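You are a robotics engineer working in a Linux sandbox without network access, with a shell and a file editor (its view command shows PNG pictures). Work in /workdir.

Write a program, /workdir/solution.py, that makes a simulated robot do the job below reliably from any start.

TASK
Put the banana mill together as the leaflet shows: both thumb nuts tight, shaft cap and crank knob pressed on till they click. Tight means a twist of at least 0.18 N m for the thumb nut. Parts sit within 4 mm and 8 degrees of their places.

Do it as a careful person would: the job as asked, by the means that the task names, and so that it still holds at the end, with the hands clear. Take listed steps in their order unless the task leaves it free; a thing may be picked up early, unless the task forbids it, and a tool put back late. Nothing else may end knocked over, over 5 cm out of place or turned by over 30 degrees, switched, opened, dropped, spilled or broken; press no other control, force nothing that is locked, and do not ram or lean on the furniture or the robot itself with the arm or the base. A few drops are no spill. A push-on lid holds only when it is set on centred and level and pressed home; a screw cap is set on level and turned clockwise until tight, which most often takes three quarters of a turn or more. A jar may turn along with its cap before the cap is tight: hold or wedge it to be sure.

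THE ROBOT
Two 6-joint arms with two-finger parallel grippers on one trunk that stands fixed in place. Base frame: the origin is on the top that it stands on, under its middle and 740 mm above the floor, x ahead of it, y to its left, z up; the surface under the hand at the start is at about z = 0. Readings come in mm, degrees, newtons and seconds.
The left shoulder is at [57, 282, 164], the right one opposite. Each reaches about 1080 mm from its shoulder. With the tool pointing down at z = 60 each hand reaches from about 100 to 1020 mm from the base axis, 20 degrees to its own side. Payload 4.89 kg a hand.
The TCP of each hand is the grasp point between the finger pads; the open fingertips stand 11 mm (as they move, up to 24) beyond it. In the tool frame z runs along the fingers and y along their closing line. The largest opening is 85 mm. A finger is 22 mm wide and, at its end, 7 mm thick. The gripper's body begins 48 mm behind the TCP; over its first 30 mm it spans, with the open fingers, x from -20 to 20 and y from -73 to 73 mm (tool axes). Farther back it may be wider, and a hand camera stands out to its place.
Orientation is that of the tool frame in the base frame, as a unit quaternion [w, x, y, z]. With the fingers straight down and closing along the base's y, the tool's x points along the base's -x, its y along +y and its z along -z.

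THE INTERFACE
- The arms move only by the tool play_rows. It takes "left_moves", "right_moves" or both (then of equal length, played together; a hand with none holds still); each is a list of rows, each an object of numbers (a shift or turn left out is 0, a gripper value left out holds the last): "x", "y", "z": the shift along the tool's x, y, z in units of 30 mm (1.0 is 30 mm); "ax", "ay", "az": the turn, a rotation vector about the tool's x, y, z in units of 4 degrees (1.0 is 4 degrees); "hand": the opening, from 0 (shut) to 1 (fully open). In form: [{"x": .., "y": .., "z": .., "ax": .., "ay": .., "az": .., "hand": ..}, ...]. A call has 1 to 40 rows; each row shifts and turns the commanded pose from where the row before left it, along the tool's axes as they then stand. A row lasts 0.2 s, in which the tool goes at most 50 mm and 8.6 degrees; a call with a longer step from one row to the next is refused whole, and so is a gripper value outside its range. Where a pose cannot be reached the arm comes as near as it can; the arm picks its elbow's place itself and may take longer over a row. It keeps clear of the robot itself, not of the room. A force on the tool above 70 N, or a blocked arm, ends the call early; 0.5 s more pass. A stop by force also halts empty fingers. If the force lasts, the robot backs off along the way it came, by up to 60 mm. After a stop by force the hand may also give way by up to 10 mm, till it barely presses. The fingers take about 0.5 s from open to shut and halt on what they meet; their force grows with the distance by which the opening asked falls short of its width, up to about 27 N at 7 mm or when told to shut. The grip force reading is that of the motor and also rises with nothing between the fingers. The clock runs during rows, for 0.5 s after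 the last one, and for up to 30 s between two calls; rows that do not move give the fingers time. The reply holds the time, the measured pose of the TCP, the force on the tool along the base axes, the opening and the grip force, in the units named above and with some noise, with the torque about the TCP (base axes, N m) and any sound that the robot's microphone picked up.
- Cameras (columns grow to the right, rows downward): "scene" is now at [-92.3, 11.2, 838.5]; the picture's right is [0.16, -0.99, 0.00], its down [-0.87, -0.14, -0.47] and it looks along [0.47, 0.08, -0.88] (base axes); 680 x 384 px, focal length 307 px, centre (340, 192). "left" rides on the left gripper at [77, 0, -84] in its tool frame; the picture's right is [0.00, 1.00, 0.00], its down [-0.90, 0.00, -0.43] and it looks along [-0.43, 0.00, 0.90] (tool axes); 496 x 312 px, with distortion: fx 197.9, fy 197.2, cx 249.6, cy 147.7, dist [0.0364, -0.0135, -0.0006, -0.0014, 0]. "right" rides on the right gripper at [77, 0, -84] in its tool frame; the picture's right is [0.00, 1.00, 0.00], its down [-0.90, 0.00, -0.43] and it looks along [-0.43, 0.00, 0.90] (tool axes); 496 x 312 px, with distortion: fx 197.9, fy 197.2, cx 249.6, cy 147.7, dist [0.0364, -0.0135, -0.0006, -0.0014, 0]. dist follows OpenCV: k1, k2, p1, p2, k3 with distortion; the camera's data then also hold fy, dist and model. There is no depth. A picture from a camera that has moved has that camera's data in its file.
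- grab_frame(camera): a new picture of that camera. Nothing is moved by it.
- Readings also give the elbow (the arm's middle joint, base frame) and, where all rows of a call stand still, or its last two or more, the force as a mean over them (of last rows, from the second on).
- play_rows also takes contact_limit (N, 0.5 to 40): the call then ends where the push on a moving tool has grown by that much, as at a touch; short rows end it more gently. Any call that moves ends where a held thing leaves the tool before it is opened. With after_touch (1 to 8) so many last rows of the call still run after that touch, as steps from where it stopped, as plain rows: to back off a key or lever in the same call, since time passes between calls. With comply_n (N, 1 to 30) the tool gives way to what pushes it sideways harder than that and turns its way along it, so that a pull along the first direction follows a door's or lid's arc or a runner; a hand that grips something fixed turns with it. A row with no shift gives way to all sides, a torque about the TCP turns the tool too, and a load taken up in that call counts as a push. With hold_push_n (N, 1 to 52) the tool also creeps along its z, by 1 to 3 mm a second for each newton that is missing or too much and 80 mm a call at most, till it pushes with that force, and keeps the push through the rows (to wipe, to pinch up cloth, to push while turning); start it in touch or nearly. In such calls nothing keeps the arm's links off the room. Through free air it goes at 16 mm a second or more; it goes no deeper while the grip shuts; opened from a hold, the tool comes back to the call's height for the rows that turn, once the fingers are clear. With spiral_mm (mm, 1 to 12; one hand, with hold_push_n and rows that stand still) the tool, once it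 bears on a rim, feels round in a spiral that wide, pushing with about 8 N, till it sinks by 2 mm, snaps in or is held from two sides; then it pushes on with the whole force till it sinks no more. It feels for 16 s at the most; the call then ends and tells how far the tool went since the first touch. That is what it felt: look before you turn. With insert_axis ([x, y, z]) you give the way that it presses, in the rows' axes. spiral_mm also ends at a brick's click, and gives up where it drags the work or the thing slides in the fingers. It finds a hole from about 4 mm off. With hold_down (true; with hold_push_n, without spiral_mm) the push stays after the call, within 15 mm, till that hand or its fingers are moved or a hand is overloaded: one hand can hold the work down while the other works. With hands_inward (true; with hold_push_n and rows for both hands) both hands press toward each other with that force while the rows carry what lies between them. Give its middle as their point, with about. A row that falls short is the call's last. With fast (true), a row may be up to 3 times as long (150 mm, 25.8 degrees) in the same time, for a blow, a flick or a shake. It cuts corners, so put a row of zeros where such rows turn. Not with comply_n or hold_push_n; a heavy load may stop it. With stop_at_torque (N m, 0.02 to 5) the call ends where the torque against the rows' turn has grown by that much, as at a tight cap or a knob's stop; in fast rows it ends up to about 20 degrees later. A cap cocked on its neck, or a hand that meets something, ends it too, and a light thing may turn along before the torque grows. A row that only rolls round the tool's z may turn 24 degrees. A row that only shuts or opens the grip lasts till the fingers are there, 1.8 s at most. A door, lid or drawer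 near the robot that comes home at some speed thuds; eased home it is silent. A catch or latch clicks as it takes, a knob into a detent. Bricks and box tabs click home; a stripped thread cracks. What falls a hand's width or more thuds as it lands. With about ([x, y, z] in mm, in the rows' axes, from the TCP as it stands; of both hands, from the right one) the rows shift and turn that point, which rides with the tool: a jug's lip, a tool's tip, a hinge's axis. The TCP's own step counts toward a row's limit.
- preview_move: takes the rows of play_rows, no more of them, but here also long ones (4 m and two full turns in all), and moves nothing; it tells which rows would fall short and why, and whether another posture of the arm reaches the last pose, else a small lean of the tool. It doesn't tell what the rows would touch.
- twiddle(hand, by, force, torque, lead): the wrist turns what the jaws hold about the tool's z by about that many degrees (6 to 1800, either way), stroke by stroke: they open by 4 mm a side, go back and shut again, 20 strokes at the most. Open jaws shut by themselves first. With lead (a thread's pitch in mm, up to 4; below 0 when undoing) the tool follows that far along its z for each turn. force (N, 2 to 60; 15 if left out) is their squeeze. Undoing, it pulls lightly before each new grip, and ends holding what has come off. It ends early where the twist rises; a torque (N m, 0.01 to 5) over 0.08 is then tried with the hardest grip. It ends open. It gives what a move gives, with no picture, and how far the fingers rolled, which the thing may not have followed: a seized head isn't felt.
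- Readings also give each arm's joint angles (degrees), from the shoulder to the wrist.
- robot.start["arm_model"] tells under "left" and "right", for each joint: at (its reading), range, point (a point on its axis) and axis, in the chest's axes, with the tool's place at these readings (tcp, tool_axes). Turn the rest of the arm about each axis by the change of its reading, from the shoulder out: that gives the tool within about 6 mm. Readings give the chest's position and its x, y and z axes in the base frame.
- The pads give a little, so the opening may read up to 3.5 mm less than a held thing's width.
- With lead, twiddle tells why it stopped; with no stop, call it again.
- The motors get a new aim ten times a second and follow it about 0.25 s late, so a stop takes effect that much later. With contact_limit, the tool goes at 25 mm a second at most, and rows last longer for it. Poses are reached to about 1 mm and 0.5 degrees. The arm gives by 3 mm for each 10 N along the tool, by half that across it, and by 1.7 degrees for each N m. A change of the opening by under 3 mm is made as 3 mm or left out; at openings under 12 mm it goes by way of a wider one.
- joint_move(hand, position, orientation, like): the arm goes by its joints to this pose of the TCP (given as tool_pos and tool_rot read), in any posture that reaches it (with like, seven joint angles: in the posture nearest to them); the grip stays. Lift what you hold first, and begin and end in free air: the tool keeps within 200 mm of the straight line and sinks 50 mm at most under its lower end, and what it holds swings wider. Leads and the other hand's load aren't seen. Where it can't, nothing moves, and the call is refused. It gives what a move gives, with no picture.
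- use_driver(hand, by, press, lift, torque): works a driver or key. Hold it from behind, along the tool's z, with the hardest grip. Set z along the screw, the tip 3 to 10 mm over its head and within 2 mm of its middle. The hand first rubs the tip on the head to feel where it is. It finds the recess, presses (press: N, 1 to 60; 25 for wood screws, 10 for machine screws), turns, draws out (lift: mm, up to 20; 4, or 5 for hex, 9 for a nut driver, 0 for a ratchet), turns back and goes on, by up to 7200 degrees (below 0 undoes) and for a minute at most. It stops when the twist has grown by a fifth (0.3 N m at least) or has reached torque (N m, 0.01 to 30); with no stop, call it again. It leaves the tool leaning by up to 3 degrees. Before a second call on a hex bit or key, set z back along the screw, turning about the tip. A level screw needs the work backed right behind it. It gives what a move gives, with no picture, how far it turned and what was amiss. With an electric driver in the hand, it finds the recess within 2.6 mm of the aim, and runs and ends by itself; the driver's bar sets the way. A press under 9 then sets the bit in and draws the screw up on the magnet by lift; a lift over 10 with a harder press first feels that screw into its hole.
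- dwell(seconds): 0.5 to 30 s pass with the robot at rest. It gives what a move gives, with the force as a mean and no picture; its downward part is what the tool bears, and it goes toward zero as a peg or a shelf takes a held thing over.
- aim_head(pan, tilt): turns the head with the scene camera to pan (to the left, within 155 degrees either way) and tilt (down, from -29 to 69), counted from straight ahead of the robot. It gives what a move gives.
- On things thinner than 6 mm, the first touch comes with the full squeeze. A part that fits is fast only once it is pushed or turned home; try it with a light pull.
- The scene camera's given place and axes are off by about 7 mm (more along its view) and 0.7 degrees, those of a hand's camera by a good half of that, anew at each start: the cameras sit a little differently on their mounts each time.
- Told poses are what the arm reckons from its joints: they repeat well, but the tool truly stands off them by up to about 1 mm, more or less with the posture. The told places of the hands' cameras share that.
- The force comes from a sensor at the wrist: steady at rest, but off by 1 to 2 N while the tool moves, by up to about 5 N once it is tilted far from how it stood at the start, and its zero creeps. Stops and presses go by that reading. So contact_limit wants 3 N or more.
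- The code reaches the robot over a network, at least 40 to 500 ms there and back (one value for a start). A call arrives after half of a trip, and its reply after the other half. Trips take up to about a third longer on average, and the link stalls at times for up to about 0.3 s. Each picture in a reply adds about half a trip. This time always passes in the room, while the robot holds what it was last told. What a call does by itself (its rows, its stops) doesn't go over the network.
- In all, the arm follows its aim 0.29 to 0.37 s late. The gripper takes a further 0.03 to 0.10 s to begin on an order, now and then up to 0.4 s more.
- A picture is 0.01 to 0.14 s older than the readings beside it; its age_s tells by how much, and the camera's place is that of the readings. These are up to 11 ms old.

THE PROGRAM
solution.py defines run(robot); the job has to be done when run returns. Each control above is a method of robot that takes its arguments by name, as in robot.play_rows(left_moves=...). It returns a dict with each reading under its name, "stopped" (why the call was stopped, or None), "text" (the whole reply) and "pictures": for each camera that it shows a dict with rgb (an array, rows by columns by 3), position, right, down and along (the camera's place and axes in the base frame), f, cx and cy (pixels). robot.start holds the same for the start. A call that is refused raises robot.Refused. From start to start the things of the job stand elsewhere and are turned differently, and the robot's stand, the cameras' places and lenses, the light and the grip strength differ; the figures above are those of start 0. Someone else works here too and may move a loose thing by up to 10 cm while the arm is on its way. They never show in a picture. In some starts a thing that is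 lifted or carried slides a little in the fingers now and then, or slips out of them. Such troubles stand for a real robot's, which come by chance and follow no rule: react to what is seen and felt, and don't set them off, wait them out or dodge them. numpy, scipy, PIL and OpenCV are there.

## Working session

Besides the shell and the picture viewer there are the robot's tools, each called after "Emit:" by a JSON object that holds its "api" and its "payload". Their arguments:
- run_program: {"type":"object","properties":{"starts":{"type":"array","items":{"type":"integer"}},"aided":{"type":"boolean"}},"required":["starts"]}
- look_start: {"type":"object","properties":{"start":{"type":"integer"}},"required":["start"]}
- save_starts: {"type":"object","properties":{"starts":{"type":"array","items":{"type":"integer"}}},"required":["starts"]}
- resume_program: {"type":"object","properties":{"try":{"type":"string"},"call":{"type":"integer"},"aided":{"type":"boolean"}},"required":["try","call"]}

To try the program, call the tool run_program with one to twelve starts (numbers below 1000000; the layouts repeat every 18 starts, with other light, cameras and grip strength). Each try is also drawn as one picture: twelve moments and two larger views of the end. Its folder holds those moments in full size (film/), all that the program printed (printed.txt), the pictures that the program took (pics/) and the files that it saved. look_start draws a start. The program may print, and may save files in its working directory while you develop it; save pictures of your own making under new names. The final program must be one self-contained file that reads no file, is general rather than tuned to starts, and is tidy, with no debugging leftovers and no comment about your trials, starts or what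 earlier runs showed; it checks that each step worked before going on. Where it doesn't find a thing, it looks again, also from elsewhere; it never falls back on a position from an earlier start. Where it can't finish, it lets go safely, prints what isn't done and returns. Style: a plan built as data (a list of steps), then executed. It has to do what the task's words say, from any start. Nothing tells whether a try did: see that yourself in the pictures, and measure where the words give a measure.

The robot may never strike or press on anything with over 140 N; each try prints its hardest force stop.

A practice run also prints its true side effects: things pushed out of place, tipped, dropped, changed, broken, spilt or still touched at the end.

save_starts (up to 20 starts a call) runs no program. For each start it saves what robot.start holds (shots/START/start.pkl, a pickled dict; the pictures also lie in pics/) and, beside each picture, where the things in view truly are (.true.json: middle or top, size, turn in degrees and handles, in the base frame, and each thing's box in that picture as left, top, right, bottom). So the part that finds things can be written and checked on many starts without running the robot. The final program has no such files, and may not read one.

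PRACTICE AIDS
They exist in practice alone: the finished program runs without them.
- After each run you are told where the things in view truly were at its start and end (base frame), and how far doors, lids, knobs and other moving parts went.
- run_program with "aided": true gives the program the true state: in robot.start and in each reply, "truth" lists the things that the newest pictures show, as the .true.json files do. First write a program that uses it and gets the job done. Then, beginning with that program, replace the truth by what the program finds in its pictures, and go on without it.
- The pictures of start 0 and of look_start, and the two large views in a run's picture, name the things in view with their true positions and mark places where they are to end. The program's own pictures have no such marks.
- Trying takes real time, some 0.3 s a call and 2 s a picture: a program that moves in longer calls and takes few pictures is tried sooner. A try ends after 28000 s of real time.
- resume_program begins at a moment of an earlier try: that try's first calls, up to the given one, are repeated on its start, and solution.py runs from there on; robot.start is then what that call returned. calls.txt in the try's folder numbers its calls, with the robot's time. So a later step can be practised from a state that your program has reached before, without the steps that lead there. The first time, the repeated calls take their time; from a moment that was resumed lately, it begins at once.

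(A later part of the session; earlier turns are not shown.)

```bash
cd /workdir/dev; ls -la . src; wc -l src/*; cat mk.sh mkd.sh; cat src/10_geometry* src/20_shape* src/30_models*
```

```text
.:
total 2472
drwxr-xr-x 3 agent agent    4096 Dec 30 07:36 .
drwxr-xr-x 8 agent agent    4096 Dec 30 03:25 ..
-rw-r--r-- 1 agent agent    2905 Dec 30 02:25 aided.py
-rw-r--r-- 1 agent agent     747 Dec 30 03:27 c4.py
-rw-r--r-- 1 agent agent     377 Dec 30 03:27 c5.py
-rw-r--r-- 1 agent agent    1094 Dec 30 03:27 c6.py
-rw-r--r-- 1 agent agent    1759 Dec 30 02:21 calib0.py
-rw-r--r-- 1 agent agent    2717 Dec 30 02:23 calib1.py
-rw-r--r-- 1 agent agent    2039 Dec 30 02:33 calib2.py
-rw-r--r-- 1 agent agent    2268 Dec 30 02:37 calib3.py
-rw-r--r-- 1 agent agent 2167748 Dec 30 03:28 col.pkl
-rw-r--r-- 1 agent agent    1835 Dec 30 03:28 col.py
-rw-r--r-- 1 agent agent     970 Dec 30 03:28 col2.py
-rw-r--r-- 1 agent agent    1273 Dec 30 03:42 d1.py
-rw-r--r-- 1 agent agent     933 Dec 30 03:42 d2.py
-rw-r--r-- 1 agent agent    1945 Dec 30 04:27 dbg.py
-rw-r--r-- 1 agent agent     740 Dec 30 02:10 e1.py
-rw-r--r-- 1 agent agent    1733 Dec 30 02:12 e2.py
-rw-r--r-- 1 agent agent    2055 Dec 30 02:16 e3.py
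-rw-r--r-- 1 agent agent    1092 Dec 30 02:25 e4.py
-rw-r--r-- 1 agent agent     354 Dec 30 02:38 e5.py
-rw-r--r-- 1 agent agent     357 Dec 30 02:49 e6.py
-rw-r--r-- 1 agent agent     909 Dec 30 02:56 e7.py
-rw-r--r-- 1 agent agent     966 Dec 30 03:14 e8.py
-rw-r--r-- 1 agent agent    1994 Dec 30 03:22 e9.py
-rw-r--r-- 1 agent agent     347 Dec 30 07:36 ed.py
-rw-r--r-- 1 agent agent     457 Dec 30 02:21 err0.pkl
-rw-r--r-- 1 agent agent     457 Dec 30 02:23 err1.pkl
-rw-r--r-- 1 agent agent     457 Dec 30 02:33 err2.pkl
-rw-r--r-- 1 agent agent    2122 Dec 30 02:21 explib.py
-rw-r--r-- 1 agent agent    8996 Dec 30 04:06 f0.txt
-rw-r--r-- 1 agent agent   11519 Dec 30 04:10 f8.txt
-rw-r--r-- 1 agent agent    7403 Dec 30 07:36 fake.py
-rw-r--r-- 1 agent agent    2316 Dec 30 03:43 found0.pkl
-rw-r--r-- 1 agent agent    2316 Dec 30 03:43 found1.pkl
-rw-r--r-- 1 agent agent    2316 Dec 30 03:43 found10.pkl
-rw-r--r-- 1 agent agent    2316 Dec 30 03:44 found11.pkl
-rw-r--r-- 1 agent agent    2316 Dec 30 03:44 found12.pkl
-rw-r--r-- 1 agent agent    2316 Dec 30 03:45 found13.pkl
-rw-r--r-- 1 agent agent    2316 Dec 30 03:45 found14.pkl
-rw-r--r-- 1 agent agent    2316 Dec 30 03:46 found15.pkl
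-rw-r--r-- 1 agent agent    2316 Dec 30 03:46 found16.pkl
-rw-r--r-- 1 agent agent    2316 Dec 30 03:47 found17.pkl
-rw-r--r-- 1 agent agent    2316 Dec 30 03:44 found2.pkl
-rw-r--r-- 1 agent agent    2316 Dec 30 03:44 found3.pkl
-rw-r--r-- 1 agent agent    2316 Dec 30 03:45 found4.pkl
-rw-r--r-- 1 agent agent    2316 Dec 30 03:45 found5.pkl
-rw-r--r-- 1 agent agent    2316 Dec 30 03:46 found6.pkl
-rw-r--r-- 1 agent agent    2316 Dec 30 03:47 found7.pkl
-rw-r--r-- 1 agent agent    2316 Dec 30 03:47 found8.pkl
-rw-r--r-- 1 agent agent    2316 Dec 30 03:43 found9.pkl
-rw-r--r-- 1 agent agent    1576 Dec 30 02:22 hand0.py
-rw-r--r-- 1 agent agent    3275 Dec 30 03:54 lab.py
-rw-r--r-- 1 agent agent    2347 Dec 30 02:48 meas.py
-rw-r--r-- 1 agent agent      52 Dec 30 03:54 mk.sh
-rw-r--r-- 1 agent agent      63 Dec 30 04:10 mkd.sh
-rw-r--r-- 1 agent agent     637 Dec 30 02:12 mont.py
-rw-r--r-- 1 agent agent     457 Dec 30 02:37 mount0.pkl
-rw-r--r-- 1 agent agent    6073 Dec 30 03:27 mounts.pkl
-rw-r--r-- 1 agent agent    1432 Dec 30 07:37 o1.txt
-rw-r--r-- 1 agent agent    1432 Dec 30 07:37 o2.txt
-rw-r--r-- 1 agent agent    1091 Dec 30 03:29 ortho.py
-rw-r--r-- 1 agent agent    1486 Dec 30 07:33 p1.py
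-rw-r--r-- 1 agent agent     519 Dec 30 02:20 parts0.py
-rw-r--r-- 1 agent agent    7431 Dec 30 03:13 phys.py
-rw-r--r-- 1 agent agent    2625 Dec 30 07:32 rep.py
-rw-r--r-- 1 agent agent     550 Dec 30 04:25 resnap.py
drwxr-xr-x 2 agent agent    4096 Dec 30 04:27 src
-rw-r--r-- 1 agent agent     442 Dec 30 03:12 t1.py
-rw-r--r-- 1 agent agent     172 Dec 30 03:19 t2.py
-rw-r--r-- 1 agent agent    1302 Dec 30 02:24 t_arm.py
-rw-r--r-- 1 agent agent     543 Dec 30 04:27 tmp_over.py
-rw-r--r-- 1 agent agent    1511 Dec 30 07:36 trace.py
-rw-r--r-- 1 agent agent    2173 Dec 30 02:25 truth0.pkl
-rw-r--r-- 1 agent agent     372 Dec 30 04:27 v1.py
-rw-r--r-- 1 agent agent    1315 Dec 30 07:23 v2.py
-rw-r--r-- 1 agent agent     402 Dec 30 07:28 v3.py
-rw-r--r-- 1 agent agent    1321 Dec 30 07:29 v4.py
-rw-r--r-- 1 agent agent    2016 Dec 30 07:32 v5.py
-rw-r--r-- 1 agent agent     837 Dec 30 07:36 v6.py
-rw-r--r-- 1 agent agent    3919 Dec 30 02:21 vis0.py
-rw-r--r-- 1 agent agent     379 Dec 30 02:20 viz.py

src:
total 116
drwxr-xr-x 2 agent agent  4096 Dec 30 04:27 .
drwxr-xr-x 3 agent agent  4096 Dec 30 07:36 ..
-rw-r--r-- 1 agent agent  2988 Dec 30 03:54 10_geometry.py
-rw-r--r-- 1 agent agent  5978 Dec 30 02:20 20_shape.py
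-rw-r--r-- 1 agent agent  8127 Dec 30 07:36 30_models.py
-rw-r--r-- 1 agent agent 12532 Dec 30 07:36 40_vision.py
-rw-r--r-- 1 agent agent 12395 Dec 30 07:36 50_world.py
-rw-r--r-- 1 agent agent  5745 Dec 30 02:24 60_arm.py
-rw-r--r-- 1 agent agent 13366 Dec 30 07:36 70_motion.py
-rw-r--r-- 1 agent agent  4468 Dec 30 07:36 75_grasps.py
-rw-r--r-- 1 agent agent 20283 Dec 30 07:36 80_cell.py
-rw-r--r-- 1 agent agent  2170 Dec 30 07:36 90_plan.py
  111 src/10_geometry.py
  116 src/20_shape.py
  197 src/30_models.py
  246 src/40_vision.py
  241 src/50_world.py
  111 src/60_arm.py
  280 src/70_motion.py
   99 src/75_grasps.py
  407 src/80_cell.py
   54 src/90_plan.py
 1862 total
cd /workdir/dev; cat src/*.py "$@" > ../solution.py
cd /workdir/dev; cat src/*.py trace.py dbg.py > ../solution.py
import copy
import functools
import itertools
from dataclasses import dataclass

import cv2
import numpy as np
from scipy import ndimage
from scipy.spatial import cKDTree
from scipy.spatial.transform import Rotation

# ---------------------------------------------------------------------------
# Geometry. Lengths are in mm, angles in degrees, poses are 4 x 4 matrices.
# ---------------------------------------------------------------------------

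X, Y, Z = np.eye(3)


def unit(v):
    v = np.asarray(v, float)
    return v / np.maximum(np.linalg.norm(v, axis=-1, keepdims=True), 1e-12)


def pose(rotation=None, position=(0, 0, 0)):
    T = np.eye(4)
    if rotation is not None:
        T[:3, :3] = rotation
    T[:3, 3] = position
    return T


def shift(x=0.0, y=0.0, z=0.0):
    return pose(None, (x, y, z))


def spin(vector):
    """The pose that turns by a rotation vector."""
    return pose(cv2.Rodrigues(np.radians(np.asarray(vector, float)))[0])


def turn(axis, angle):
    return spin(unit(axis) * angle)


def spin_of(T):
    """The rotation vector of a pose."""
    return np.degrees(Rotation.from_matrix(T[:3, :3]).as_rotvec())


def inverse(T):
    return pose(T[:3, :3].T, -T[:3, :3].T @ T[:3, 3])


def apply(T, points):
    return np.asarray(points, float) @ T[:3, :3].T + T[:3, 3]


def moved(T, offset):
    """The pose T shifted along the base axes."""
    return shift(*offset) @ T


def turned(T, vector, about):
    """The pose T turned by a rotation vector (base axes) about a point."""
    return shift(*about) @ spin(vector) @ shift(*-np.asarray(about, float)) @ T


def between(A, B, share):
    """The pose that lies this share of the way from A to B."""
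    T = A @ spin(spin_of(inverse(A) @ B) * share)
    T[:3, 3] = A[:3, 3] + share * (B[:3, 3] - A[:3, 3])
    return T


def gap(A, B):
    """The distance and the angle between two poses."""
    return np.linalg.norm(A[:3, 3] - B[:3, 3]), np.linalg.norm(spin_of(inverse(A) @ B))


def angle_between(a, b):
    return np.degrees(np.arccos(np.clip(unit(a) @ unit(b), -1, 1)))


def swing(a, b):
    """The shortest rotation vector that takes direction a to direction b."""
    return unit(np.cross(a, b) + 1e-9 * np.cross(a, (0.6, 0.7, 0.4))) * angle_between(a, b)


def heading(v):
    return np.degrees(np.arctan2(v[1], v[0]))


def wrap(angle, period=360.0):
    return (angle + period / 2) % period - period / 2


def circle(radius, count, phase=0.0):
    a = np.radians(phase) + np.arange(count) * 2 * np.pi / count
    return radius * np.stack([np.cos(a), np.sin(a)], 1)


def cheapest(options, further, bound=np.inf):
    """Of (cost, item) pairs, the one that is cheapest with its further cost; (inf, None) if none beats the bound."""
    best = (np.inf, None)
    for cost, item in sorted(options, key=lambda option: option[0]):
        if cost >= bound:
            break
        cost += further(item)
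        if cost < bound:
            bound, best = cost, (cost, item)
    return best


# ---------------------------------------------------------------------------
# Shapes: solids as triangles, with points along their edges and on their faces.
# ---------------------------------------------------------------------------

class Shape:
    """A solid that is put together from turned pieces and prisms."""

    def __init__(self, spacing=1.5):
        self.spacing = spacing
        self.triangles = np.zeros((0, 3, 3))
        self.paints = np.zeros(0, 'U8')
        self.edges = np.zeros((0, 4, 3))    # point, direction and the normals of both faces
        self.sharp = np.zeros(0, bool)

    def _add_edges(self, rows, sharp, at):
        rows = np.array(rows, float).reshape(-1, 4, 3) @ at[:3, :3].T
        rows[:, 0] += at[:3, 3]
        self.edges = np.concatenate([self.edges, rows])
        self.sharp = np.concatenate([self.sharp, np.full(len(rows), sharp)])

    def _add_faces(self, triangles, paint, at):
        triangles = apply(at, np.array(triangles, float).reshape(-1, 3, 3))
        area = np.linalg.norm(np.cross(triangles[:, 1] - triangles[:, 0], triangles[:, 2] - triangles[:, 0]), axis=1)
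        self.triangles = np.concatenate([self.triangles, triangles[area > 1e-6]])
        self.paints = np.concatenate([self.paints, np.full((area > 1e-6).sum(), paint)])

    def _along(self, a, b):
        count = max(1, round(np.linalg.norm(b - a) / self.spacing))
        return [a + (b - a) * (i + 0.5) / count for i in range(count)]

    def _ring(self, r, z, normal_a, normal_b, at):
        rows = [[(r * c, r * s, z), (-s, c, 0)] + [(n[0] * c, n[0] * s, n[1]) for n in (normal_a, normal_b)]
                for c, s in circle(1, max(12, round(2 * np.pi * r / self.spacing)))]
        self._add_edges(rows, True, at)

    def lathe(self, profile, paint, at=np.eye(4)):
        """Add a turned piece; its closed profile of (radius, height) runs up the outside."""
        profile = np.array(profile, float)
        steps = np.roll(profile, -1, 0) - profile
        normals = unit(steps[:, ::-1] * (1, -1))
        coarse = circle(1, 28 if profile[:, 0].max() > 20 else 16)
        fine, before, after = circle(1, 60), circle(1, 60, -3), circle(1, 60, 3)
        for i, (a, step, n) in enumerate(zip(profile, steps, normals)):
            b = a + step
            if a[0] == 0 and b[0] == 0:
                continue
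            low, high = (np.column_stack([r * coarse, np.full(len(coarse), z)]) for r, z in (a, b))
            low2, high2 = np.roll(low, -1, 0), np.roll(high, -1, 0)
            self._add_faces(np.stack([low, low2, high2, low, high2, high], 1), paint, at)
            if a[0] > 0:
                count = len(self.sharp)
                self._ring(a[0], a[1], normals[i - 1], n, at)
                self.sharp[count:] = normals[i - 1] @ n < 0.8
            if n[0] > 0.2:
                rows = [[(*(r * f), z), (*(step[0] * f), step[1]), (*(n[0] * p), n[1]), (*(n[0] * q), n[1])]
                        for r, z in self._along(a, b) for f, p, q in zip(fine, before, after)]
                self._add_edges(rows, False, at)
        return self

    def prism(self, outline, bottom, top, paint, at=np.eye(4)):
        """Add a prism over a convex, anticlockwise outline."""
        low, high = (np.column_stack([outline, np.full(len(outline), z)]) for z in (bottom, top))
        normals = unit(np.cross(np.roll(low, -1, 0) - low, Z))
        rows, faces = [], []
        for i in range(len(low)):
            j = (i + 1) % len(low)
            rows += [[p, low[j] - low[i], normals[i], -Z] for p in self._along(low[i], low[j])]
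            rows += [[p, low[j] - low[i], normals[i], Z] for p in self._along(high[i], high[j])]
            rows += [[p, Z, normals[i], normals[j]] for p in self._along(low[j], high[j])]
            faces += [[low[i], low[j], high[j]], [low[i], high[j], high[i]],
                      [low[0], low[j], low[i]], [high[0], high[i], high[j]]]
        self._add_edges(rows, True, at)
        self._add_faces(faces, paint, at)
        return self

    def box(self, xs, ys, zs, paint, at=np.eye(4)):
        return self.prism([(xs[0], ys[0]), (xs[1], ys[0]), (xs[1], ys[1]), (xs[0], ys[1])], *zs, paint, at)

    def hole(self, radius, bottom, top, at):
        """Mark both mouths of a hole through a plate."""
        self._ring(radius, top, (0, 1), (0, 1), at)
        self._ring(radius, bottom, (0, -1), (0, -1), at)
        return self

    def finish(self):
        """Scatter points evenly over the faces."""
        a, b, c = self.triangles.transpose(1, 0, 2)
        cross = np.cross(b - a, c - a)
        area = np.linalg.norm(cross, axis=1) / 2
        count = int(np.clip(area.sum() / 5, 500, 1600))
        face = np.searchsorted(np.cumsum(area), (np.arange(count) + 0.5) * area.sum() / count)
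        u, v = (np.arange(count)[:, None] * (0.7548777, 0.5698403) % 1).T
        u, v = np.where(u + v > 1, 1 - u, u)[:, None], np.where(u + v > 1, 1 - v, v)[:, None]
        self.skin = a[face] + u * (b - a)[face] + v * (c - a)[face]
        self.skin_normals, self.skin_paints = unit(cross[face]), self.paints[face]
        self.corners = np.unique(self.triangles.reshape(-1, 3).round(2), axis=0)
        self.middle = (self.corners.min(0) + self.corners.max(0)) / 2
        self.radius = np.linalg.norm(self.corners - self.middle, axis=1).max()
        self.cloud = np.concatenate([self.corners[::2], self.skin[::2]])
        return self


def hidden(eye, points, triangles):
    """Which points lie behind one of the triangles, seen from the eye."""
    a, b, c = (triangles - eye).transpose(1, 0, 2)
    normal = np.cross(b - a, c - a)
    depth = np.einsum('ij,ij->i', normal, a)
    front = depth < 0
    a, b, c, normal, depth = (m[front].astype(np.float32) for m in (a, b, c, normal, depth))
    rays = (points - eye).astype(np.float32)
    hit = rays @ normal.T < depth
    for p, q in ((a, b), (b, c), (c, a)):
        hit &= rays @ np.cross(p, q).T <= 0
    return hit.any(1)


# ---------------------------------------------------------------------------
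# The things of the job. A part's origin is under its axis, and its z points up
# as it sits in the mill. The mill's x runs from the left post to the right one.
# ---------------------------------------------------------------------------

BOARD_HALF = np.array([400.0, 165.0])
BOARD_TOP = 16.0
REST_X, REST_Y, REST_HEIGHT = 45.0, -115.0, 10.0
PLATE_HALF = np.array([90.0, 50.0])
PLATE_TOP = 15.0
POST_X = 68.0
CRANK_ARM = 40.0


def base_shape():
    s = Shape(2.5).box(*zip(-PLATE_HALF, PLATE_HALF), (3, PLATE_TOP), 'cream')
    s.lathe([(30, 15), (33, 15), (33, 19), (30, 19)], 'cream')
    for x in (-POST_X, POST_X):
        s.lathe([(0, 15), (8, 15), (8, 85), (4, 85), (4, 153), (3, 154), (0, 154)], 'steel', shift(x))
    return s.finish()


def board_shape():
    return Shape(4).box(*zip(-BOARD_HALF, BOARD_HALF), (0, BOARD_TOP), 'green').finish()


def board_fittings_shape():
    """The pegs and the two rests that are fixed to the board."""
    s = Shape(8)
    for x, y, radius in ((160, 80, 5), (250, 90, 3.5), (310, 90, 3.5)):
        s.lathe([(0, 0), (radius, 0), (radius, 14), (0, 14)], 'cream', shift(x, y, BOARD_TOP))
    for x in (-REST_X, REST_X):
        s.box((-4, 4), (-20, 20), (0, REST_HEIGHT), 'cream', shift(x, REST_Y, BOARD_TOP))
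    return s.finish()


def leaflet_shape():
    """The room of the leaflet, which leans back behind the board's far edge."""
    return Shape(8).box((-215, 215), (0, 335), (-4, 0), 'cream', shift(y=173) @ turn(X, 54)).finish()


def cup_shape():
    return Shape(2).lathe([(0, 0), (28, 0), (28, 40), (26, 40), (26, 2), (0, 2)], 'yellow').finish()


def hopper_shape():
    s = Shape(2).lathe([(18.5, 0), (21, 0), (21, 5), (37, 23), (45.5, 23), (45.5, 64), (42.3, 64), (42.3, 27.5),
                        (36.5, 27.5), (18.5, 5)], 'steel')
    for side in (0, 180):
        s.box((45, 81), (-12, 12), (25, 29), 'steel', turn(Z, side))
        s.hole(5, 25, 29, turn(Z, side) @ shift(POST_X))
    return s.finish()


def sieve_shape():
    return Shape(2).lathe([(0, 0), (41.3, 0), (41.3, 3), (6, 3), (6, 22.5), (4.5, 24), (0, 24)], 'brass').finish()


def paddle_shape():
    s = Shape().lathe([(6.5, 0), (10.5, 0), (10.5, 29), (0, 29), (0, 22), (6.5, 22)], 'red')
    for side in (0, 120, 240):
        s.box((10, 38.8), (-1.2, 1.2), (-8.8, 8.8), 'red', turn(Z, side) @ shift(z=7.1) @ turn(X, -49))
    s.lathe([(0, 29), (6, 29), (6, 47.3), (0, 47.3)], 'steel')
    s.prism(circle(5.8, 6, 30), 47.3, 64.8, 'steel')
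    return s.lathe([(0, 64.8), (4, 64.8), (4, 73), (3, 74), (0, 74)], 'steel').finish()


def sleeve_shape():
    return Shape().lathe([(5, 0), (9, 0), (9, 42.7), (5, 42.7)], 'black').finish()


def bridge_shape():
    s = Shape(2).box((-82, 82), (-13, 13), (0, 8), 'steel')
    return s.hole(6.6, 0, 8, shift()).hole(4.7, 0, 8, shift(POST_X)).hole(4.7, 0, 8, shift(-POST_X)).finish()


def nut_shape():
    return Shape().lathe([(4.2, 0), (9, 0), (9, 4.3), (13.4, 4.3), (13.4, 14.8), (4.2, 14.8)], 'brass').finish()


def crank_shape():
    s = Shape().lathe([(5.9, 0), (12.2, 0), (12.2, 12.5), (5.9, 12.5)], 'black')
    s.box((10, 46), (-7, 7), (0, 7.5), 'black')
    return s.lathe([(0, 7.5), (4, 7.5), (4, 23), (3, 24), (0, 24)], 'steel', shift(CRANK_ARM)).finish()


def cap_shape():
    return Shape(1).lathe([(4, 0), (9.5, 0), (9.5, 12.8), (6, 16), (0, 16), (0, 9), (4, 9)], 'red').finish()


def knob_shape():
    return Shape(1).lathe([(4, 0), (9.9, 0), (10.1, 15), (11.5, 26.5), (7.6, 32), (0, 32), (0, 15), (4, 15)],
                          'wood').finish()


@dataclass(eq=False)
class Pinch:
    """Where the pads can close on a part: along the y of a frame whose origin lies between them."""
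    frame: np.ndarray
    width: float
    bite: float            # how far the fingertips should pass that origin
    fits: bool = True      # good for fitting the part, not only for laying it down elsewhere


@dataclass(eq=False)
class Kind:
    """One kind of thing: its looks, the ways that it can lie and the ways to hold it."""
    name: str
    shape: Shape
    paint: str
    period: float          # it looks the same after this turn about its axis; 0 if it is round
    rests: tuple           # its directions that can point down when it lies loose
    pinches: tuple = ()
    count: int = 1
    reversible: bool = False

    def symmetries(self):
        turns = [turn(Z, angle) for angle in np.arange(0, 360, self.period or 15)]
        over = turned(np.eye(4), X * 180, self.shape.middle)
        return turns + [over @ T for T in turns if self.reversible]


def end_pinch(length, bite):
    """The hold from end to end on a round part that lies on its side."""
    return Pinch(shift(z=length / 2) @ turn(X, 90), length, bite, fits=False)


# In the order in which they are looked for: the plainest first.
KINDS = {kind.name: kind for kind in (
    Kind('base', base_shape(), 'cream', 180, (-Z,)),
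    Kind('hopper', hopper_shape(), 'steel', 180,
         (-Z, *((x, 1, z) for x in (0, 0.5, -0.5) for z in (-1.1, 0))),
         tuple(Pinch(turn(Z, angle) @ shift(0, 43.3, 56), 4.6, 14, fits=not angle) for angle in (0, 45, -45, 90))),
    Kind('bridge', bridge_shape(), 'steel', 180, (-Z,),
         (Pinch(shift(z=4), 26, 5),)),
    Kind('cup', cup_shape(), 'yellow', 0, (-Z, X, Z),
         (Pinch(shift(z=30), 56, 12),)),
    Kind('sieve', sieve_shape(), 'brass', 0, (-Z,),
         (Pinch(shift(z=15), 12, 8),)),
    Kind('paddle', paddle_shape(), 'red', 120, (-Z, (0.43, 0.85, 0.31), (0.46, 0.58, -0.67)),
         (Pinch(shift(z=56) @ turn(Z, 30), 10, 7), Pinch(shift(z=42), 12, 7, fits=False))),
    Kind('sleeve', sleeve_shape(), 'black', 0, (-Z, X),
         (Pinch(shift(z=30), 18, 9), end_pinch(42.7, 6)), count=2, reversible=True),
    Kind('crank', crank_shape(), 'black', 360, (-Z, (0.11, 1, 0), (0.11, -1, 0), (-0.22, 0, 1)),
         (Pinch(shift(z=6.5), 24.4, 4.5),
          Pinch(shift(CRANK_ARM, 0, 16) @ turn(Z, 90), 8, 6.5, fits=False),
          Pinch(shift(CRANK_ARM, 0, 16), 8, 6.5, fits=False))),
    Kind('knob', knob_shape(), 'wood', 0, (-Z, (1, 0, -0.06), Z),
         (Pinch(shift(z=24), 23, 8), end_pinch(32, 6))),
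    Kind('nut', nut_shape(), 'brass', 0, (-Z, X, Z),
         (Pinch(shift(z=9.5), 26.8, 6), end_pinch(14.8, 7)), count=2),
    Kind('cap', cap_shape(), 'red', 0, (-Z, X, Z),
         (Pinch(shift(z=8), 19, 5.5), end_pinch(16, 6))),
)}


# ---------------------------------------------------------------------------
# The hand, in the tool frame.
# ---------------------------------------------------------------------------

FULL_WIDTH = 85.0
DOWN = turn(Y, 180)
PADS = [0, 4]    # among the hand's boxes


def fingertip(width):
    """How far the fingertips stand beyond the TCP at this opening."""
    return np.sqrt(57.5 ** 2 - (width / 2 - 5.7) ** 2) - 33.2


def hand_boxes(width):
    """Boxes (rows of low and high corner) that enclose the fingers, the body and the camera."""
    tip, half = fingertip(width), width / 2
    finger = [((-11, half, tip - 37.5), (11, half + 7, tip)),
              ((-8, half + 6, tip - 42), (8, half + 12.5, tip - 6)),
              ((-15, max(half - 6, min(half, 7)), tip - 62), (15, half + 32, tip - 42)),
              ((-20, max(half * 0.3, 6), -92), (20, 62 + half * 0.27, tip - 58))]
    mirrored = [((lo[0], -hi[1], lo[2]), (hi[0], -lo[1], hi[2])) for lo, hi in finger]
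    body = [((-20, -42, -100), (20, 42, -48)), ((-37, -37, -150), (37, 37, -96)),
            ((-56, -16, -122), (-30, 16, -80)), ((60, -15, -118), (100, 15, -78)), ((30, -8, -120), (70, 8, -98))]
    return np.array(finger + mirrored + body, float)


def boxes_shape(boxes, spacing=50):
    s = Shape(spacing)
    for low, high in boxes:
        s.box(*zip(low, high), 'black')
    return s


def strips_shape(width):
    """The light strips on the sides of the fingers that face the camera."""
    tip, half = fingertip(width), width / 2
    strips = [((10.99, low, tip - 38), (11, low + 5.25, tip - 3.7)) for low in (half + 1.55, -half - 6.8)]
    return boxes_shape(strips, 1.5)
```

```bash
cd /workdir/dev; cat src/40_vision* src/50_world*
```

```text
# ---------------------------------------------------------------------------
# Pictures, and fitting shapes to them.
# ---------------------------------------------------------------------------

class Screen:
    """A solid at its place, which hides what lies behind it."""

    def __init__(self, shape, T):
        self.triangles = apply(T, shape.triangles)
        corners = self.triangles.reshape(-1, 3)
        middle = (corners.min(0) + corners.max(0)) / 2
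        self.bead = np.array([(*middle, np.linalg.norm(corners - middle, axis=1).max())])


def behind_beads(eye, points, beads):
    """Which points have one of the spheres in their line of sight."""
    rays, centres = points - eye, beads[:, :3] - eye
    length = np.linalg.norm(rays, axis=1, keepdims=True)
    along = rays @ centres.T / length
    nearest = np.clip(along, 0, length)
    return ((centres ** 2).sum(1) - 2 * nearest * along + nearest ** 2 < beads[:, 3] ** 2).any(1)


def in_sight(eye, points, screens, beads):
    """Which points have neither a screen nor a sphere before them."""
    clear = ~behind_beads(eye, points, beads)
    for screen in screens:
        near = clear & behind_beads(eye, points, screen.bead)
        if near.any():
            clear[near] = ~hidden(eye, points[near], screen.triangles)
    return clear


def told_pose(picture):
    u, _, vt = np.linalg.svd(np.column_stack([picture['right'], picture['down'], picture['along']]))
    return pose(u @ vt, picture['position'])


def ramp(value, low, high):
    return np.clip((value - low) / (high - low), 0, 1)


def paint_maps(image):
    """For each paint, how well each pixel's colour agrees with it, from 0 to 1."""
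    hue, saturation, value = cv2.split(cv2.cvtColor(image / 255, cv2.COLOR_RGB2HSV))
    hue, light = wrap(hue - 120) + 120, value / np.percentile(value, 60)

    def hues(*corners):
        return ramp(hue, *corners[:2]) * ramp(hue, *corners[:1:-1]) * ramp(light, 0.15, 0.3)

    green = hues(70, 88, 145, 160) * ramp(saturation, 0.1, 0.17)
    return {
        'green': green,
        'red': hues(-20, -8, 17, 26) * ramp(saturation, 0.27, 0.45),
        'yellow': hues(24, 30, 54, 64) * ramp(saturation, 0.4, 0.7),
        'wood': hues(18, 25, 35, 42) * ramp(saturation, 0.25, 0.4) * ramp(saturation, 0.85, 0.65),
        'brass': hues(30, 37, 72, 88) * ramp(saturation, 0.28, 0.42),
        'cream': hues(20, 30, 62, 80) * ramp(saturation, 0.45, 0.33) * ramp(light, 0.8, 1.1),
        'black': ramp(light, 0.68, 0.42) * ramp(saturation, 0.6, 0.4),
        'steel': (1 - green) * ramp(saturation, 0.35, 0.2),
    }


class View:
    """A picture, the pose of its camera and the parts of the robot that stand in its way."""

    def __init__(self, picture, camera, screens, beads):
        self.camera, self.screens, self.beads = camera, screens, beads
        self.focal = np.array([picture['f'], picture.get('fy', picture['f'])])
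        self.centre = np.array([picture['cx'], picture['cy']]) - 0.5
        self.distortion = np.array(picture.get('dist', np.zeros(5)), float)
        self.image = cv2.GaussianBlur(picture['rgb'].astype(np.float32), (0, 0), 0.5)
        self.size = np.array(self.image.shape[1::-1])
        gx, gy = (cv2.Sobel(self.image, -1, i, 1 - i) / 8 for i in (1, 0))
        xx, yy, xy = (gx * gx).sum(2), (gy * gy).sum(2), (gx * gy).sum(2)
        grain = 5 + 3 * np.sqrt(np.median(xx + yy))
        self.contours = np.dstack([xx - yy, 2 * xy]) / (xx + yy + grain ** 2)[..., None]
        self.rough_contours = 1.3 * cv2.GaussianBlur(self.contours, (0, 0), 1.5)
        self.paints = paint_maps(self.image)

    @property
    def eye(self):
        return self.camera[:3, 3]

    def project(self, points):
        q = apply(inverse(self.camera), points)
        depth = np.maximum(q[..., 2], 1)
        x, y = q[..., 0] / depth, q[..., 1] / depth
        r2 = np.minimum(x * x + y * y, 3)
        k1, k2, p1, p2, k3 = self.distortion
        k = 1 + r2 * (k1 + r2 * (k2 + r2 * k3))
        return np.stack([x * k + 2 * p1 * x * y + p2 * (r2 + 2 * x * x),
                         y * k + 2 * p2 * x * y + p1 * (r2 + 2 * y * y)], -1) * self.focal + self.centre

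    def shows(self, points, screens=()):
        """Which points are in the picture, with nothing of the robot or of the screens before them."""
        pixels = self.project(points)
        shown = ((pixels > 3) & (pixels < self.size - 4)).all(1)
        shown[shown] = in_sight(self.eye, points[shown], (*self.screens, *screens), self.beads)
        return shown


def lookup(image, pixels):
    columns, rows = (np.clip(np.rint(pixels[..., i]).astype(int), 0, image.shape[1 - i] - 1) for i in (0, 1))
    return image[rows, columns]


def interpolate(image, pixels):
    pixels = pixels.astype(np.float32)
    return cv2.remap(image, pixels[..., 0], pixels[..., 1], cv2.INTER_CUBIC, borderMode=cv2.BORDER_REPLICATE)


def doubled(normals):
    """Directions at twice their angle, so that opposite ones become equal."""
    return np.column_stack([normals[:, 0] ** 2 - normals[:, 1] ** 2, 2 * normals[:, 0] * normals[:, 1]])


def visible_edges(shape, T, view, screens=(), most=500):
    """The shape's edge points that a view shows.

    With each come its outward normal in the picture, whether it is on the outline and its length in pixels.
    """
    eye = apply(inverse(T), view.eye)
    points, directions, first, second = shape.edges.transpose(1, 0, 2)
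    front = [np.einsum('ij,ij->i', eye - points, normals) > 0 for normals in (first, second)]
    index = np.flatnonzero((front[0] != front[1]) | (shape.sharp & front[0] & front[1]))
    stride = 1 + len(index) // most
    index = index[::stride]
    lifted = points[index] + 0.5 * unit(first[index] + second[index]) + 0.5 * unit(eye - points[index])
    shown = view.shows(apply(T, lifted), screens)
    shown[shown] = ~hidden(eye, lifted[shown], shape.triangles)
    index = index[shown]
    points, directions, outline = points[index], unit(directions[index]), (front[0] != front[1])[index]
    outward = unit(np.cross(directions, points - eye))
    outward *= np.where(np.einsum('ij,ij->i', outward, first[index] + second[index]) < 0, -1, 1)[:, None]
    outline[outline] = ~hidden(eye, eye + 3 * (points + outward - eye)[outline], shape.triangles)
    pixels, ahead, beside = (view.project(apply(T, points + step)) for step in (0, directions, outward))
    normals = unit((ahead - pixels)[:, ::-1] * (1, -1))
    normals *= np.where(np.einsum('ij,ij->i', normals, beside - pixels) < 0, -1, 1)[:, None]
    return points, normals, outline, np.linalg.norm(ahead - pixels, axis=1) * shape.spacing * stride


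def edge_candidates(view, pixels, normals, reach):
    """Where along each normal the colour changes fastest, and how clearly."""
    steps = np.arange(-reach - 1, reach + 1.1, 0.5)
    line = pixels[:, None] + steps[:, None] * normals[:, None]
    profile = interpolate(view.image, line)
    change = np.linalg.norm(profile[:, 2:] - profile[:, :-2], axis=2)
    before, here, after = change[:, :-2], change[:, 1:-1], change[:, 2:]
    offsets = steps[2:-2] + 0.25 * np.clip((before - after) / np.minimum(before - 2 * here + after, -1e-6), -1, 1)
    facing = np.einsum('ijk,ik->ij', interpolate(view.contours, line[:, 2:-2]), doubled(normals))
    return offsets, ((here >= before) & (here > after)) * ramp(facing, 0.1, 0.9) * np.sqrt(here / 50)


def align(sightings, spreads, reaches, start=0.0):
    """Adjust numbers, each 0 give or take its spread, till the shapes' edges lie on those of the pictures.

    sightings(numbers) lists (view, shape, pose, screens). Outlines may all look a little too wide or too narrow.
    """
    spreads = np.append(spreads, 0.3)
    x = np.append(np.zeros(len(spreads) - 1) + start, 0)
    for reach in reaches:
        varied = [sightings(x[:-1] + 0.01 * change) for change in np.eye(len(x) - 1)]
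        found = []
        for i, (view, shape, T, screens) in enumerate(sightings(x[:-1])):
            points, normals, outline, lengths = visible_edges(shape, T, view, screens)
            if len(points):
                pixels = view.project(apply(T, points))
                slopes = [np.einsum('ij,ij->i', view.project(apply(other[i][2], points)) - pixels, normals) / 0.01
                          for other in varied]
                weights = np.minimum(lengths, 4) / 10 * np.where(outline, 1, 0.5)
                candidates = edge_candidates(view, pixels + x[-1] * normals * outline[:, None], normals, reach)
                found.append((np.column_stack(slopes + [outline]), weights, *candidates))
        if not found:
            break
        slopes, weights, offsets, strengths = map(np.concatenate, zip(*found))
        step = np.zeros(len(x))
        for blur in np.geomspace(reach * 0.6, max(0.6, reach * 0.2), 8):
            belief = strengths * np.exp(-0.5 * ((offsets - (slopes @ step)[:, None]) / blur) ** 2)
            total = belief.sum(1) + 1e-9
            weighted = slopes.T * weights * total / (total + 0.15) / max(0.5, blur * 0.6) ** 2
            step = np.linalg.solve(weighted @ slopes + np.diag(spreads ** -2),
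                                   weighted @ ((belief * offsets).sum(1) / total) - x / spreads ** 2)
        x = x + step
    return x[:-1]


def nudge(numbers, frame):
    """The motion that shifts along and turns round a frame's axes by six numbers."""
    return frame @ shift(*numbers[:3]) @ spin(numbers[3:6]) @ inverse(frame)


def fit(shape, T, views, spreads, screens=(), frame=None, reaches=(5, 3, 2)):
    """The pose near T that suits the views best; the spreads are along and round the frame's or the base axes."""
    frame = shift(*apply(T, shape.middle)) if frame is None else frame
    x = align(lambda x: [(view, shape, nudge(x, frame) @ T, screens) for view in views], spreads, reaches)
    return nudge(x, frame) @ T


def likeness(kind, T, views, screens=(), offsets=np.zeros((1, 3)), rough=False):
    """How well the views bear out a thing at the pose T plus each offset, from about 0 to 1."""
    shape, total, weight = kind.shape, np.zeros(len(offsets)), 0.1
    for view in views:
        points, normals, outline, lengths = visible_edges(shape, T, view, screens, 120 if rough else 400)
        if len(points) < 8:
            continue
        middle = apply(T, shape.middle)
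        slide = (view.project(middle + offsets) - view.project(middle))[:, None]
        pixels = view.project(apply(T, points)) + slide
        weights = lengths * np.where(outline, 1, 0.5)
        contours = lookup(view.rough_contours if rough else view.contours, pixels)
        support = np.einsum('ijk,jk->ij', contours, doubled(normals)) - np.where(outline, 0, 0.2)
        score = support @ weights / max(lengths[outline].sum() + 5, weights.sum() / 2)
        if kind.paint != 'steel':
            facing = np.einsum('ij,ij->i', unit(apply(inverse(T), view.eye) - shape.skin), shape.skin_normals)
            index = np.flatnonzero((facing > 0.3) & (shape.skin_paints == kind.paint))
            skin = apply(T, shape.skin[index[::1 + len(index) // 80]])
            skin = skin[view.shows(skin, screens)]
            paint = view.paints[kind.paint]
            inside = lookup(paint, view.project(skin) + slide).sum(1) / (len(skin) + 1)
            outside = lookup(paint, (pixels + 2.5 * normals)[:, outline]).sum(1) / (outline.sum() + 1)
            score = (score + inside - 0.7 * outside) / 2
        share = weights.sum() / (shape.radius * 4)
        total, weight = total + share * score, weight + share
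    return total / weight


def edge_support(sightings):
    """How well the pictures bear out the edges of the listed (view, shape, pose, screens), from about 0 to 1."""
    support, length = 0, 50
    for view, shape, T, screens in sightings:
        points, normals, outline, lengths = visible_edges(shape, T, view, screens)
        weights = lengths * np.where(outline, 1, 0.5)
        support += (lookup(view.contours, view.project(apply(T, points))) * doubled(normals)).sum(1) @ weights
        length += weights.sum()
    return support / length


def best_views(views, spot, radius, screens, count=5):
    """The views that show most of the room round a spot."""
    points = spot + np.column_stack([circle(radius * 0.7, 12), np.full(12, 5)])
    worth = np.array([view.shows(points, screens).mean() ** 2 * view.focal[0] / np.linalg.norm(view.eye - spot)
                      for view in views])
    return [views[i] for i in np.argsort(-worth)[:count] if worth[i] > 0.02]


# ---------------------------------------------------------------------------
# What is known of the table, and how things are found on it.
# ---------------------------------------------------------------------------

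CELL = 2.5
GROUND = np.stack(np.meshgrid(np.arange(40, 700, CELL), np.arange(-640, 760, CELL), 0, indexing='ij'), -1)[:, :, 0]
BOARD, FITTINGS, LEAFLET = board_shape(), board_fittings_shape(), leaflet_shape()
SURE, LIKELY = 0.55, 0.4          # likenesses
MILL_SEEN, PART_SEEN = 0.27, 0.17    # edge supports


@dataclass(eq=False)
class Thing:
    kind: Kind
    pose: np.ndarray = None    # None while it is not known where the thing is
    seat: np.ndarray = None    # its proper pose in the mill's frame, once it has been put there
    lost: bool = False         # it has left its last known pose

    @property
    def shape(self):
        return self.kind.shape

    @property
    def middle(self):
        return apply(self.pose, self.shape.middle)

    def nearest(self, T, other):
        """Of the poses that look the same as T, the one that is turned most like the other."""
        return min((T @ S for S in self.kind.symmetries()), key=lambda U: gap(U, other)[1])


class Room:
    """The obstacles, as points, and the floor under them."""

    def __init__(self, points, floor):
        self.points, self.floor = points, floor
        self.tree = cKDTree(points)

    def box_gap(self, T, boxes):
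        """How clear boxes in the frame T stay of everything, up to 25 mm."""
        corners = apply(T, box_corners(boxes))
        height = (corners[:, 2] - self.floor(corners)).min()
        if height < 0:
            return height
        near = ((self.points > corners.min(0) - 25) & (self.points < corners.max(0) + 25)).all(1)
        return min(25, height, box_gap(apply(inverse(T), self.points[near]), boxes))

    def bead_gap(self, beads):
        distance = self.tree.query(beads[:, :3], distance_upper_bound=100)[0]
        return (np.minimum(distance, beads[:, 2] - BOARD_TOP) - beads[:, 3]).min()


def levelled(T, height=BOARD_TOP):
    """The pose that stands upright at this height, at the place and with the heading of T."""
    return shift(T[0, 3], T[1, 3], height) @ turn(Z, heading(T[:3, 0]))


def find_board(view):
    """The pose of the green board in a view of the whole table, or None."""
    green = lookup(view.paints['green'], view.project(GROUND + BOARD_TOP * Z))
    labels, count = ndimage.label(cv2.GaussianBlur(green, (0, 0), 2) > 0.5)
    areas = np.bincount(labels.ravel())
    patch = GROUND[(labels > 0) & (areas[labels] > 1500), :2].astype(np.float32)
    if not len(patch):
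        return None
    middle, sides, angle = cv2.minAreaRect(patch)
    if abs(np.sort(sides)[::-1] - 2 * BOARD_HALF).max() > 45:
        return None
    board = shift(*middle) @ turn(Z, wrap(angle + 90 * (sides[0] < sides[1]) + 90, 180) - 90)
    return fit(BOARD, board, [view], (15, 15, 5, 0.1, 0.1, 2))


class World:
    """The board and the things. The board's y points away from the robot."""

    def __init__(self, board, feet):
        self.board = board
        self.open_ground = np.linalg.norm(GROUND[:, :, None, :2] - feet, axis=3).min(2) > 115
        self.things = [Thing(kind) for kind in KINDS.values() for _ in range(kind.count)]
        self.base = self.things[0]

    def known(self, without=()):
        return [thing for thing in self.things if thing.pose is not None and not thing.lost and thing not in without]

    def mill(self):
        return [thing for thing in self.known() if thing is self.base or thing.seat is not None]

    def move_mill(self, T):
        motion = T @ inverse(self.base.pose)
        for thing in self.mill():
            thing.pose = motion @ thing.pose

    def past_edge(self, points):
        """How far the points lie outside the board's edges, along its x and y."""
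        return abs(apply(inverse(self.board), points)[..., :2]) - BOARD_HALF

    def floor(self, points, margin=0.0):
        return BOARD_TOP * (self.past_edge(points).max(-1) < margin)

    def plate(self, shape, points):
        """How much higher than on the board a loose shape lies at these points because of the mill's plate."""
        if shape is self.base.shape:
            return 0
        return PLATE_TOP * (abs(apply(inverse(self.base.pose), points)[..., :2]) < PLATE_HALF - 2).all(-1)

    def room(self, *without):
        rim = BOARD.edges[:, 0]
        points = [apply(self.board, np.concatenate([FITTINGS.cloud, LEAFLET.skin, LEAFLET.edges[:, 0], rim]))]
        points += [apply(thing.pose, thing.shape.cloud) for thing in self.known(without)]
        return Room(np.concatenate(points), self.floor)

    def screens(self, *without):
        return ([Screen(BOARD, moved(self.board, -2 * Z)), Screen(LEAFLET, self.board)]
                + [Screen(thing.shape, thing.pose) for thing in self.known(without)])

    def attitudes(self, kind, spot):
        """The ways in which a thing can lie with its middle over a spot, and whether it then leans on the board."""
        radius, leans = kind.shape.radius, [0]
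        past = self.past_edge(spot)
        outward = self.board[:3, past.argmax()]
        outward = outward * np.sign(outward @ (spot - self.board[:3, 3]))
        if -18 < past.max() < radius + 5:
            leans += [11, 20, 30, 42]
        for down in kind.rests:
            period = kind.period if abs(unit(down)[2]) > 0.999 else 360
            for yaw, lean in itertools.product(np.arange(0, period or 1, min(20, 300 / radius)), leans):
                attitude = turn(np.cross(Z, outward), lean) @ turn(Z, yaw) @ spin(swing(down, -Z))
                yield shift(*spot) @ attitude @ shift(*-kind.shape.middle), lean > 0

    def rest(self, shape, T, offsets, leaning):
        """The offsets, with the heights at which the shape then rests; if it leans, those that it can lean at."""
        points = apply(T, shape.cloud[::1 + len(shape.cloud) // 250]) + offsets[:, None]
        on_board = apply(inverse(self.board), points)
        on_rests = (abs(abs(on_board[..., 0]) - REST_X) < 4) & (abs(on_board[..., 1] - REST_Y) < 20)
        rises = (self.floor(points, -1) + REST_HEIGHT * on_rests + self.plate(shape, points) - points[..., 2]).max(1)
        offsets = offsets + np.outer(rises, Z)
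        if leaning:
            lowest = points[0, :, 2].min() + rises
            return offsets[(lowest < 5) & (self.past_edge(points).max(2).min(1) < 1)]
        return offsets

    def spots(self, kind, views):
        """The places where the views show the kind's paint best, apart from known things."""
        ground = GROUND + (self.floor(GROUND) + 8)[..., None] * Z
        coarse, size = ground[2::5, 2::5], ground.shape[1::-1]
        total, weight = 0, 0
        for view in views:
            free = np.ones(view.image.shape[:2], np.float32)
            for thing in self.known():
                hull = cv2.convexHull(view.project(apply(thing.pose, thing.shape.corners)).astype(np.int32))
                cv2.fillConvexPoly(free, hull, 0)
            shown = view.shows(coarse.reshape(-1, 3), [Screen(LEAFLET, self.board)]).reshape(coarse.shape[:2])
            pixels = view.project(ground)
            share = cv2.resize(shown.astype(np.float32), size) ** 3 * lookup(cv2.erode(free, np.ones((7, 7))), pixels)
            share *= (300 / np.linalg.norm(ground - view.eye, axis=2)) ** 2
            total, weight = total + share * lookup(view.paints[kind.paint], pixels), weight + share
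        if kind.paint in ('steel', 'cream'):
            total = total * (self.floor(ground, -6) > 0)
        blur = kind.shape.radius * 0.3 / CELL
        paint = self.open_ground * total / (weight + 0.15)
        heat = cv2.GaussianBlur(paint, (0, 0), blur) - cv2.GaussianBlur(paint, (0, 0), 3 * blur)
        peaks = np.argwhere((heat == ndimage.maximum_filter(heat, 2 * int(2 * blur) + 3)) & (heat > 0.05))
        return [ground[i, j] for i, j in peaks[np.argsort(-heat[tuple(peaks.T)])]]

    def search(self, thing, spot, reach, views):
        """The likeness and the pose of a loose thing's best fit within reach of a spot."""
        kind, shape = thing.kind, thing.shape
        screens = self.screens(*(self.mill() if thing is self.base else [thing]))
        views = best_views(views, spot, shape.radius, screens)
        steps = np.arange(-12, 13) * max(2.5, reach / 12)
        grid = np.array([(x, y, 0) for x in steps for y in steps if np.hypot(x, y) <= reach])
        guesses = []
        for T, leaning in self.attitudes(kind, spot):
            offsets = self.rest(shape, T, grid, leaning)
            if len(offsets):
                level = np.median(offsets[:, 2]) * Z
                scores = likeness(kind, moved(T, level), views[:3], screens, offsets - level, rough=True)
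                guesses.append((scores.max(), leaning, moved(T, offsets[scores.argmax()])))
        guesses.sort(key=lambda guess: -guess[0])
        best = (0.0, None)
        for _, leaning, T in guesses[:6] + [guess for guess in guesses[6:] if not guess[1]][:2]:
            T = fit(shape, T, views, (6, 6, 4, 8, 8, 15) if leaning else (6, 6, 0.5, 0.5, 0.5, 15), screens)
            score = likeness(kind, T, views, screens)[0] - 0.03 * leaning
            best = max(best, (score, T), key=lambda found: found[0])
        return best

    def find(self, thing, views):
        """Look for a loose thing all over the views. Returns its pose, or None."""
        best = (LIKELY, None)
        for spot in self.spots(thing.kind, views)[:8]:
            best = max(best, self.search(thing, spot, 8 + 0.45 * thing.shape.radius, views), key=lambda found: found[0])
            if best[0] > SURE:
                break
        return best[1]

    def search_over_seat(self, thing, highest, views):
        """The edge support and the pose of the best fit of a thing on its seat or caught somewhere over it."""
        shape, screens = thing.shape, self.screens(thing)

        def support(T):
            return edge_support((view, shape, T, screens) for view in views)

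        guesses = [moved(self.base.pose @ thing.seat, rise * Z) for rise in np.arange(0, highest + 1, 3)]
        T = max((fit(shape, T, views, (0.6, 0.6, 0.15, 0.2, 0.2, 2), screens, reaches=(3, 2)) for T in guesses),
                key=support)
        T = fit(shape, T, views, (0.7, 0.7, 2, 0.4, 0.4, 3), screens, reaches=(3, 2))
        return support(T), T

    def search_in_fingers(self, thing, frame, view):
        """The best fit of a held thing that may have slid along the frame's z and swung round its y."""
        screens = self.screens(thing)
        guesses = [nudge((0, 0, slide, 0, tilt, 0), frame) @ thing.pose
                   for slide, tilt in itertools.product((0, 3, 6, 9), (-8, 0, 8))]
        guesses.sort(key=lambda T: -likeness(thing.kind, T, [view], screens, rough=True)[0])
        return max((fit(thing.shape, T, [view], (0.3, 0.4, 2, 0.4, 2.5, 1), screens, frame) for T in guesses[:3]),
                   key=lambda T: likeness(thing.kind, T, [view], screens)[0])

    def sight_mill(self, views):
        """Fit the mill as a whole to the views. Returns the edge support and the small motion that it takes."""
        parts = [(thing, self.screens(thing)) for thing in self.mill()]
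        frame = moved(self.base.pose, 60 * Z)

        def sightings(x):
            return [(view, thing.shape, nudge(x, frame) @ thing.pose, screens)
                    for view in views for thing, screens in parts]

        x = align(sightings, (4, 4, 0.7, 0.25, 0.25, 2), (7, 4, 2))
        return edge_support(sightings(x)), nudge(x, frame)

    def free_spots(self, near):
        """Places on the board with room all round them, the nearest first."""
        spots = GROUND[::8, ::8].reshape(-1, 3) + BOARD_TOP * Z
        spots = spots[(self.past_edge(spots).max(1) < -45) & (apply(inverse(self.board), spots)[:, 1] < 60)]
        points = np.concatenate([apply(self.board, FITTINGS.cloud)]
                                + [apply(thing.pose, thing.shape.cloud) for thing in self.known()])
        space = cKDTree(points[:, :2]).query(spots[:, :2])[0]
        from_mill = np.linalg.norm((spots - self.base.pose[:3, 3])[:, :2], axis=1)
        cost = np.linalg.norm(spots - near, axis=1) - 8 * np.minimum(space, 90) - 4 * np.minimum(from_mill, 220)
        return spots[np.argsort(cost)]
```

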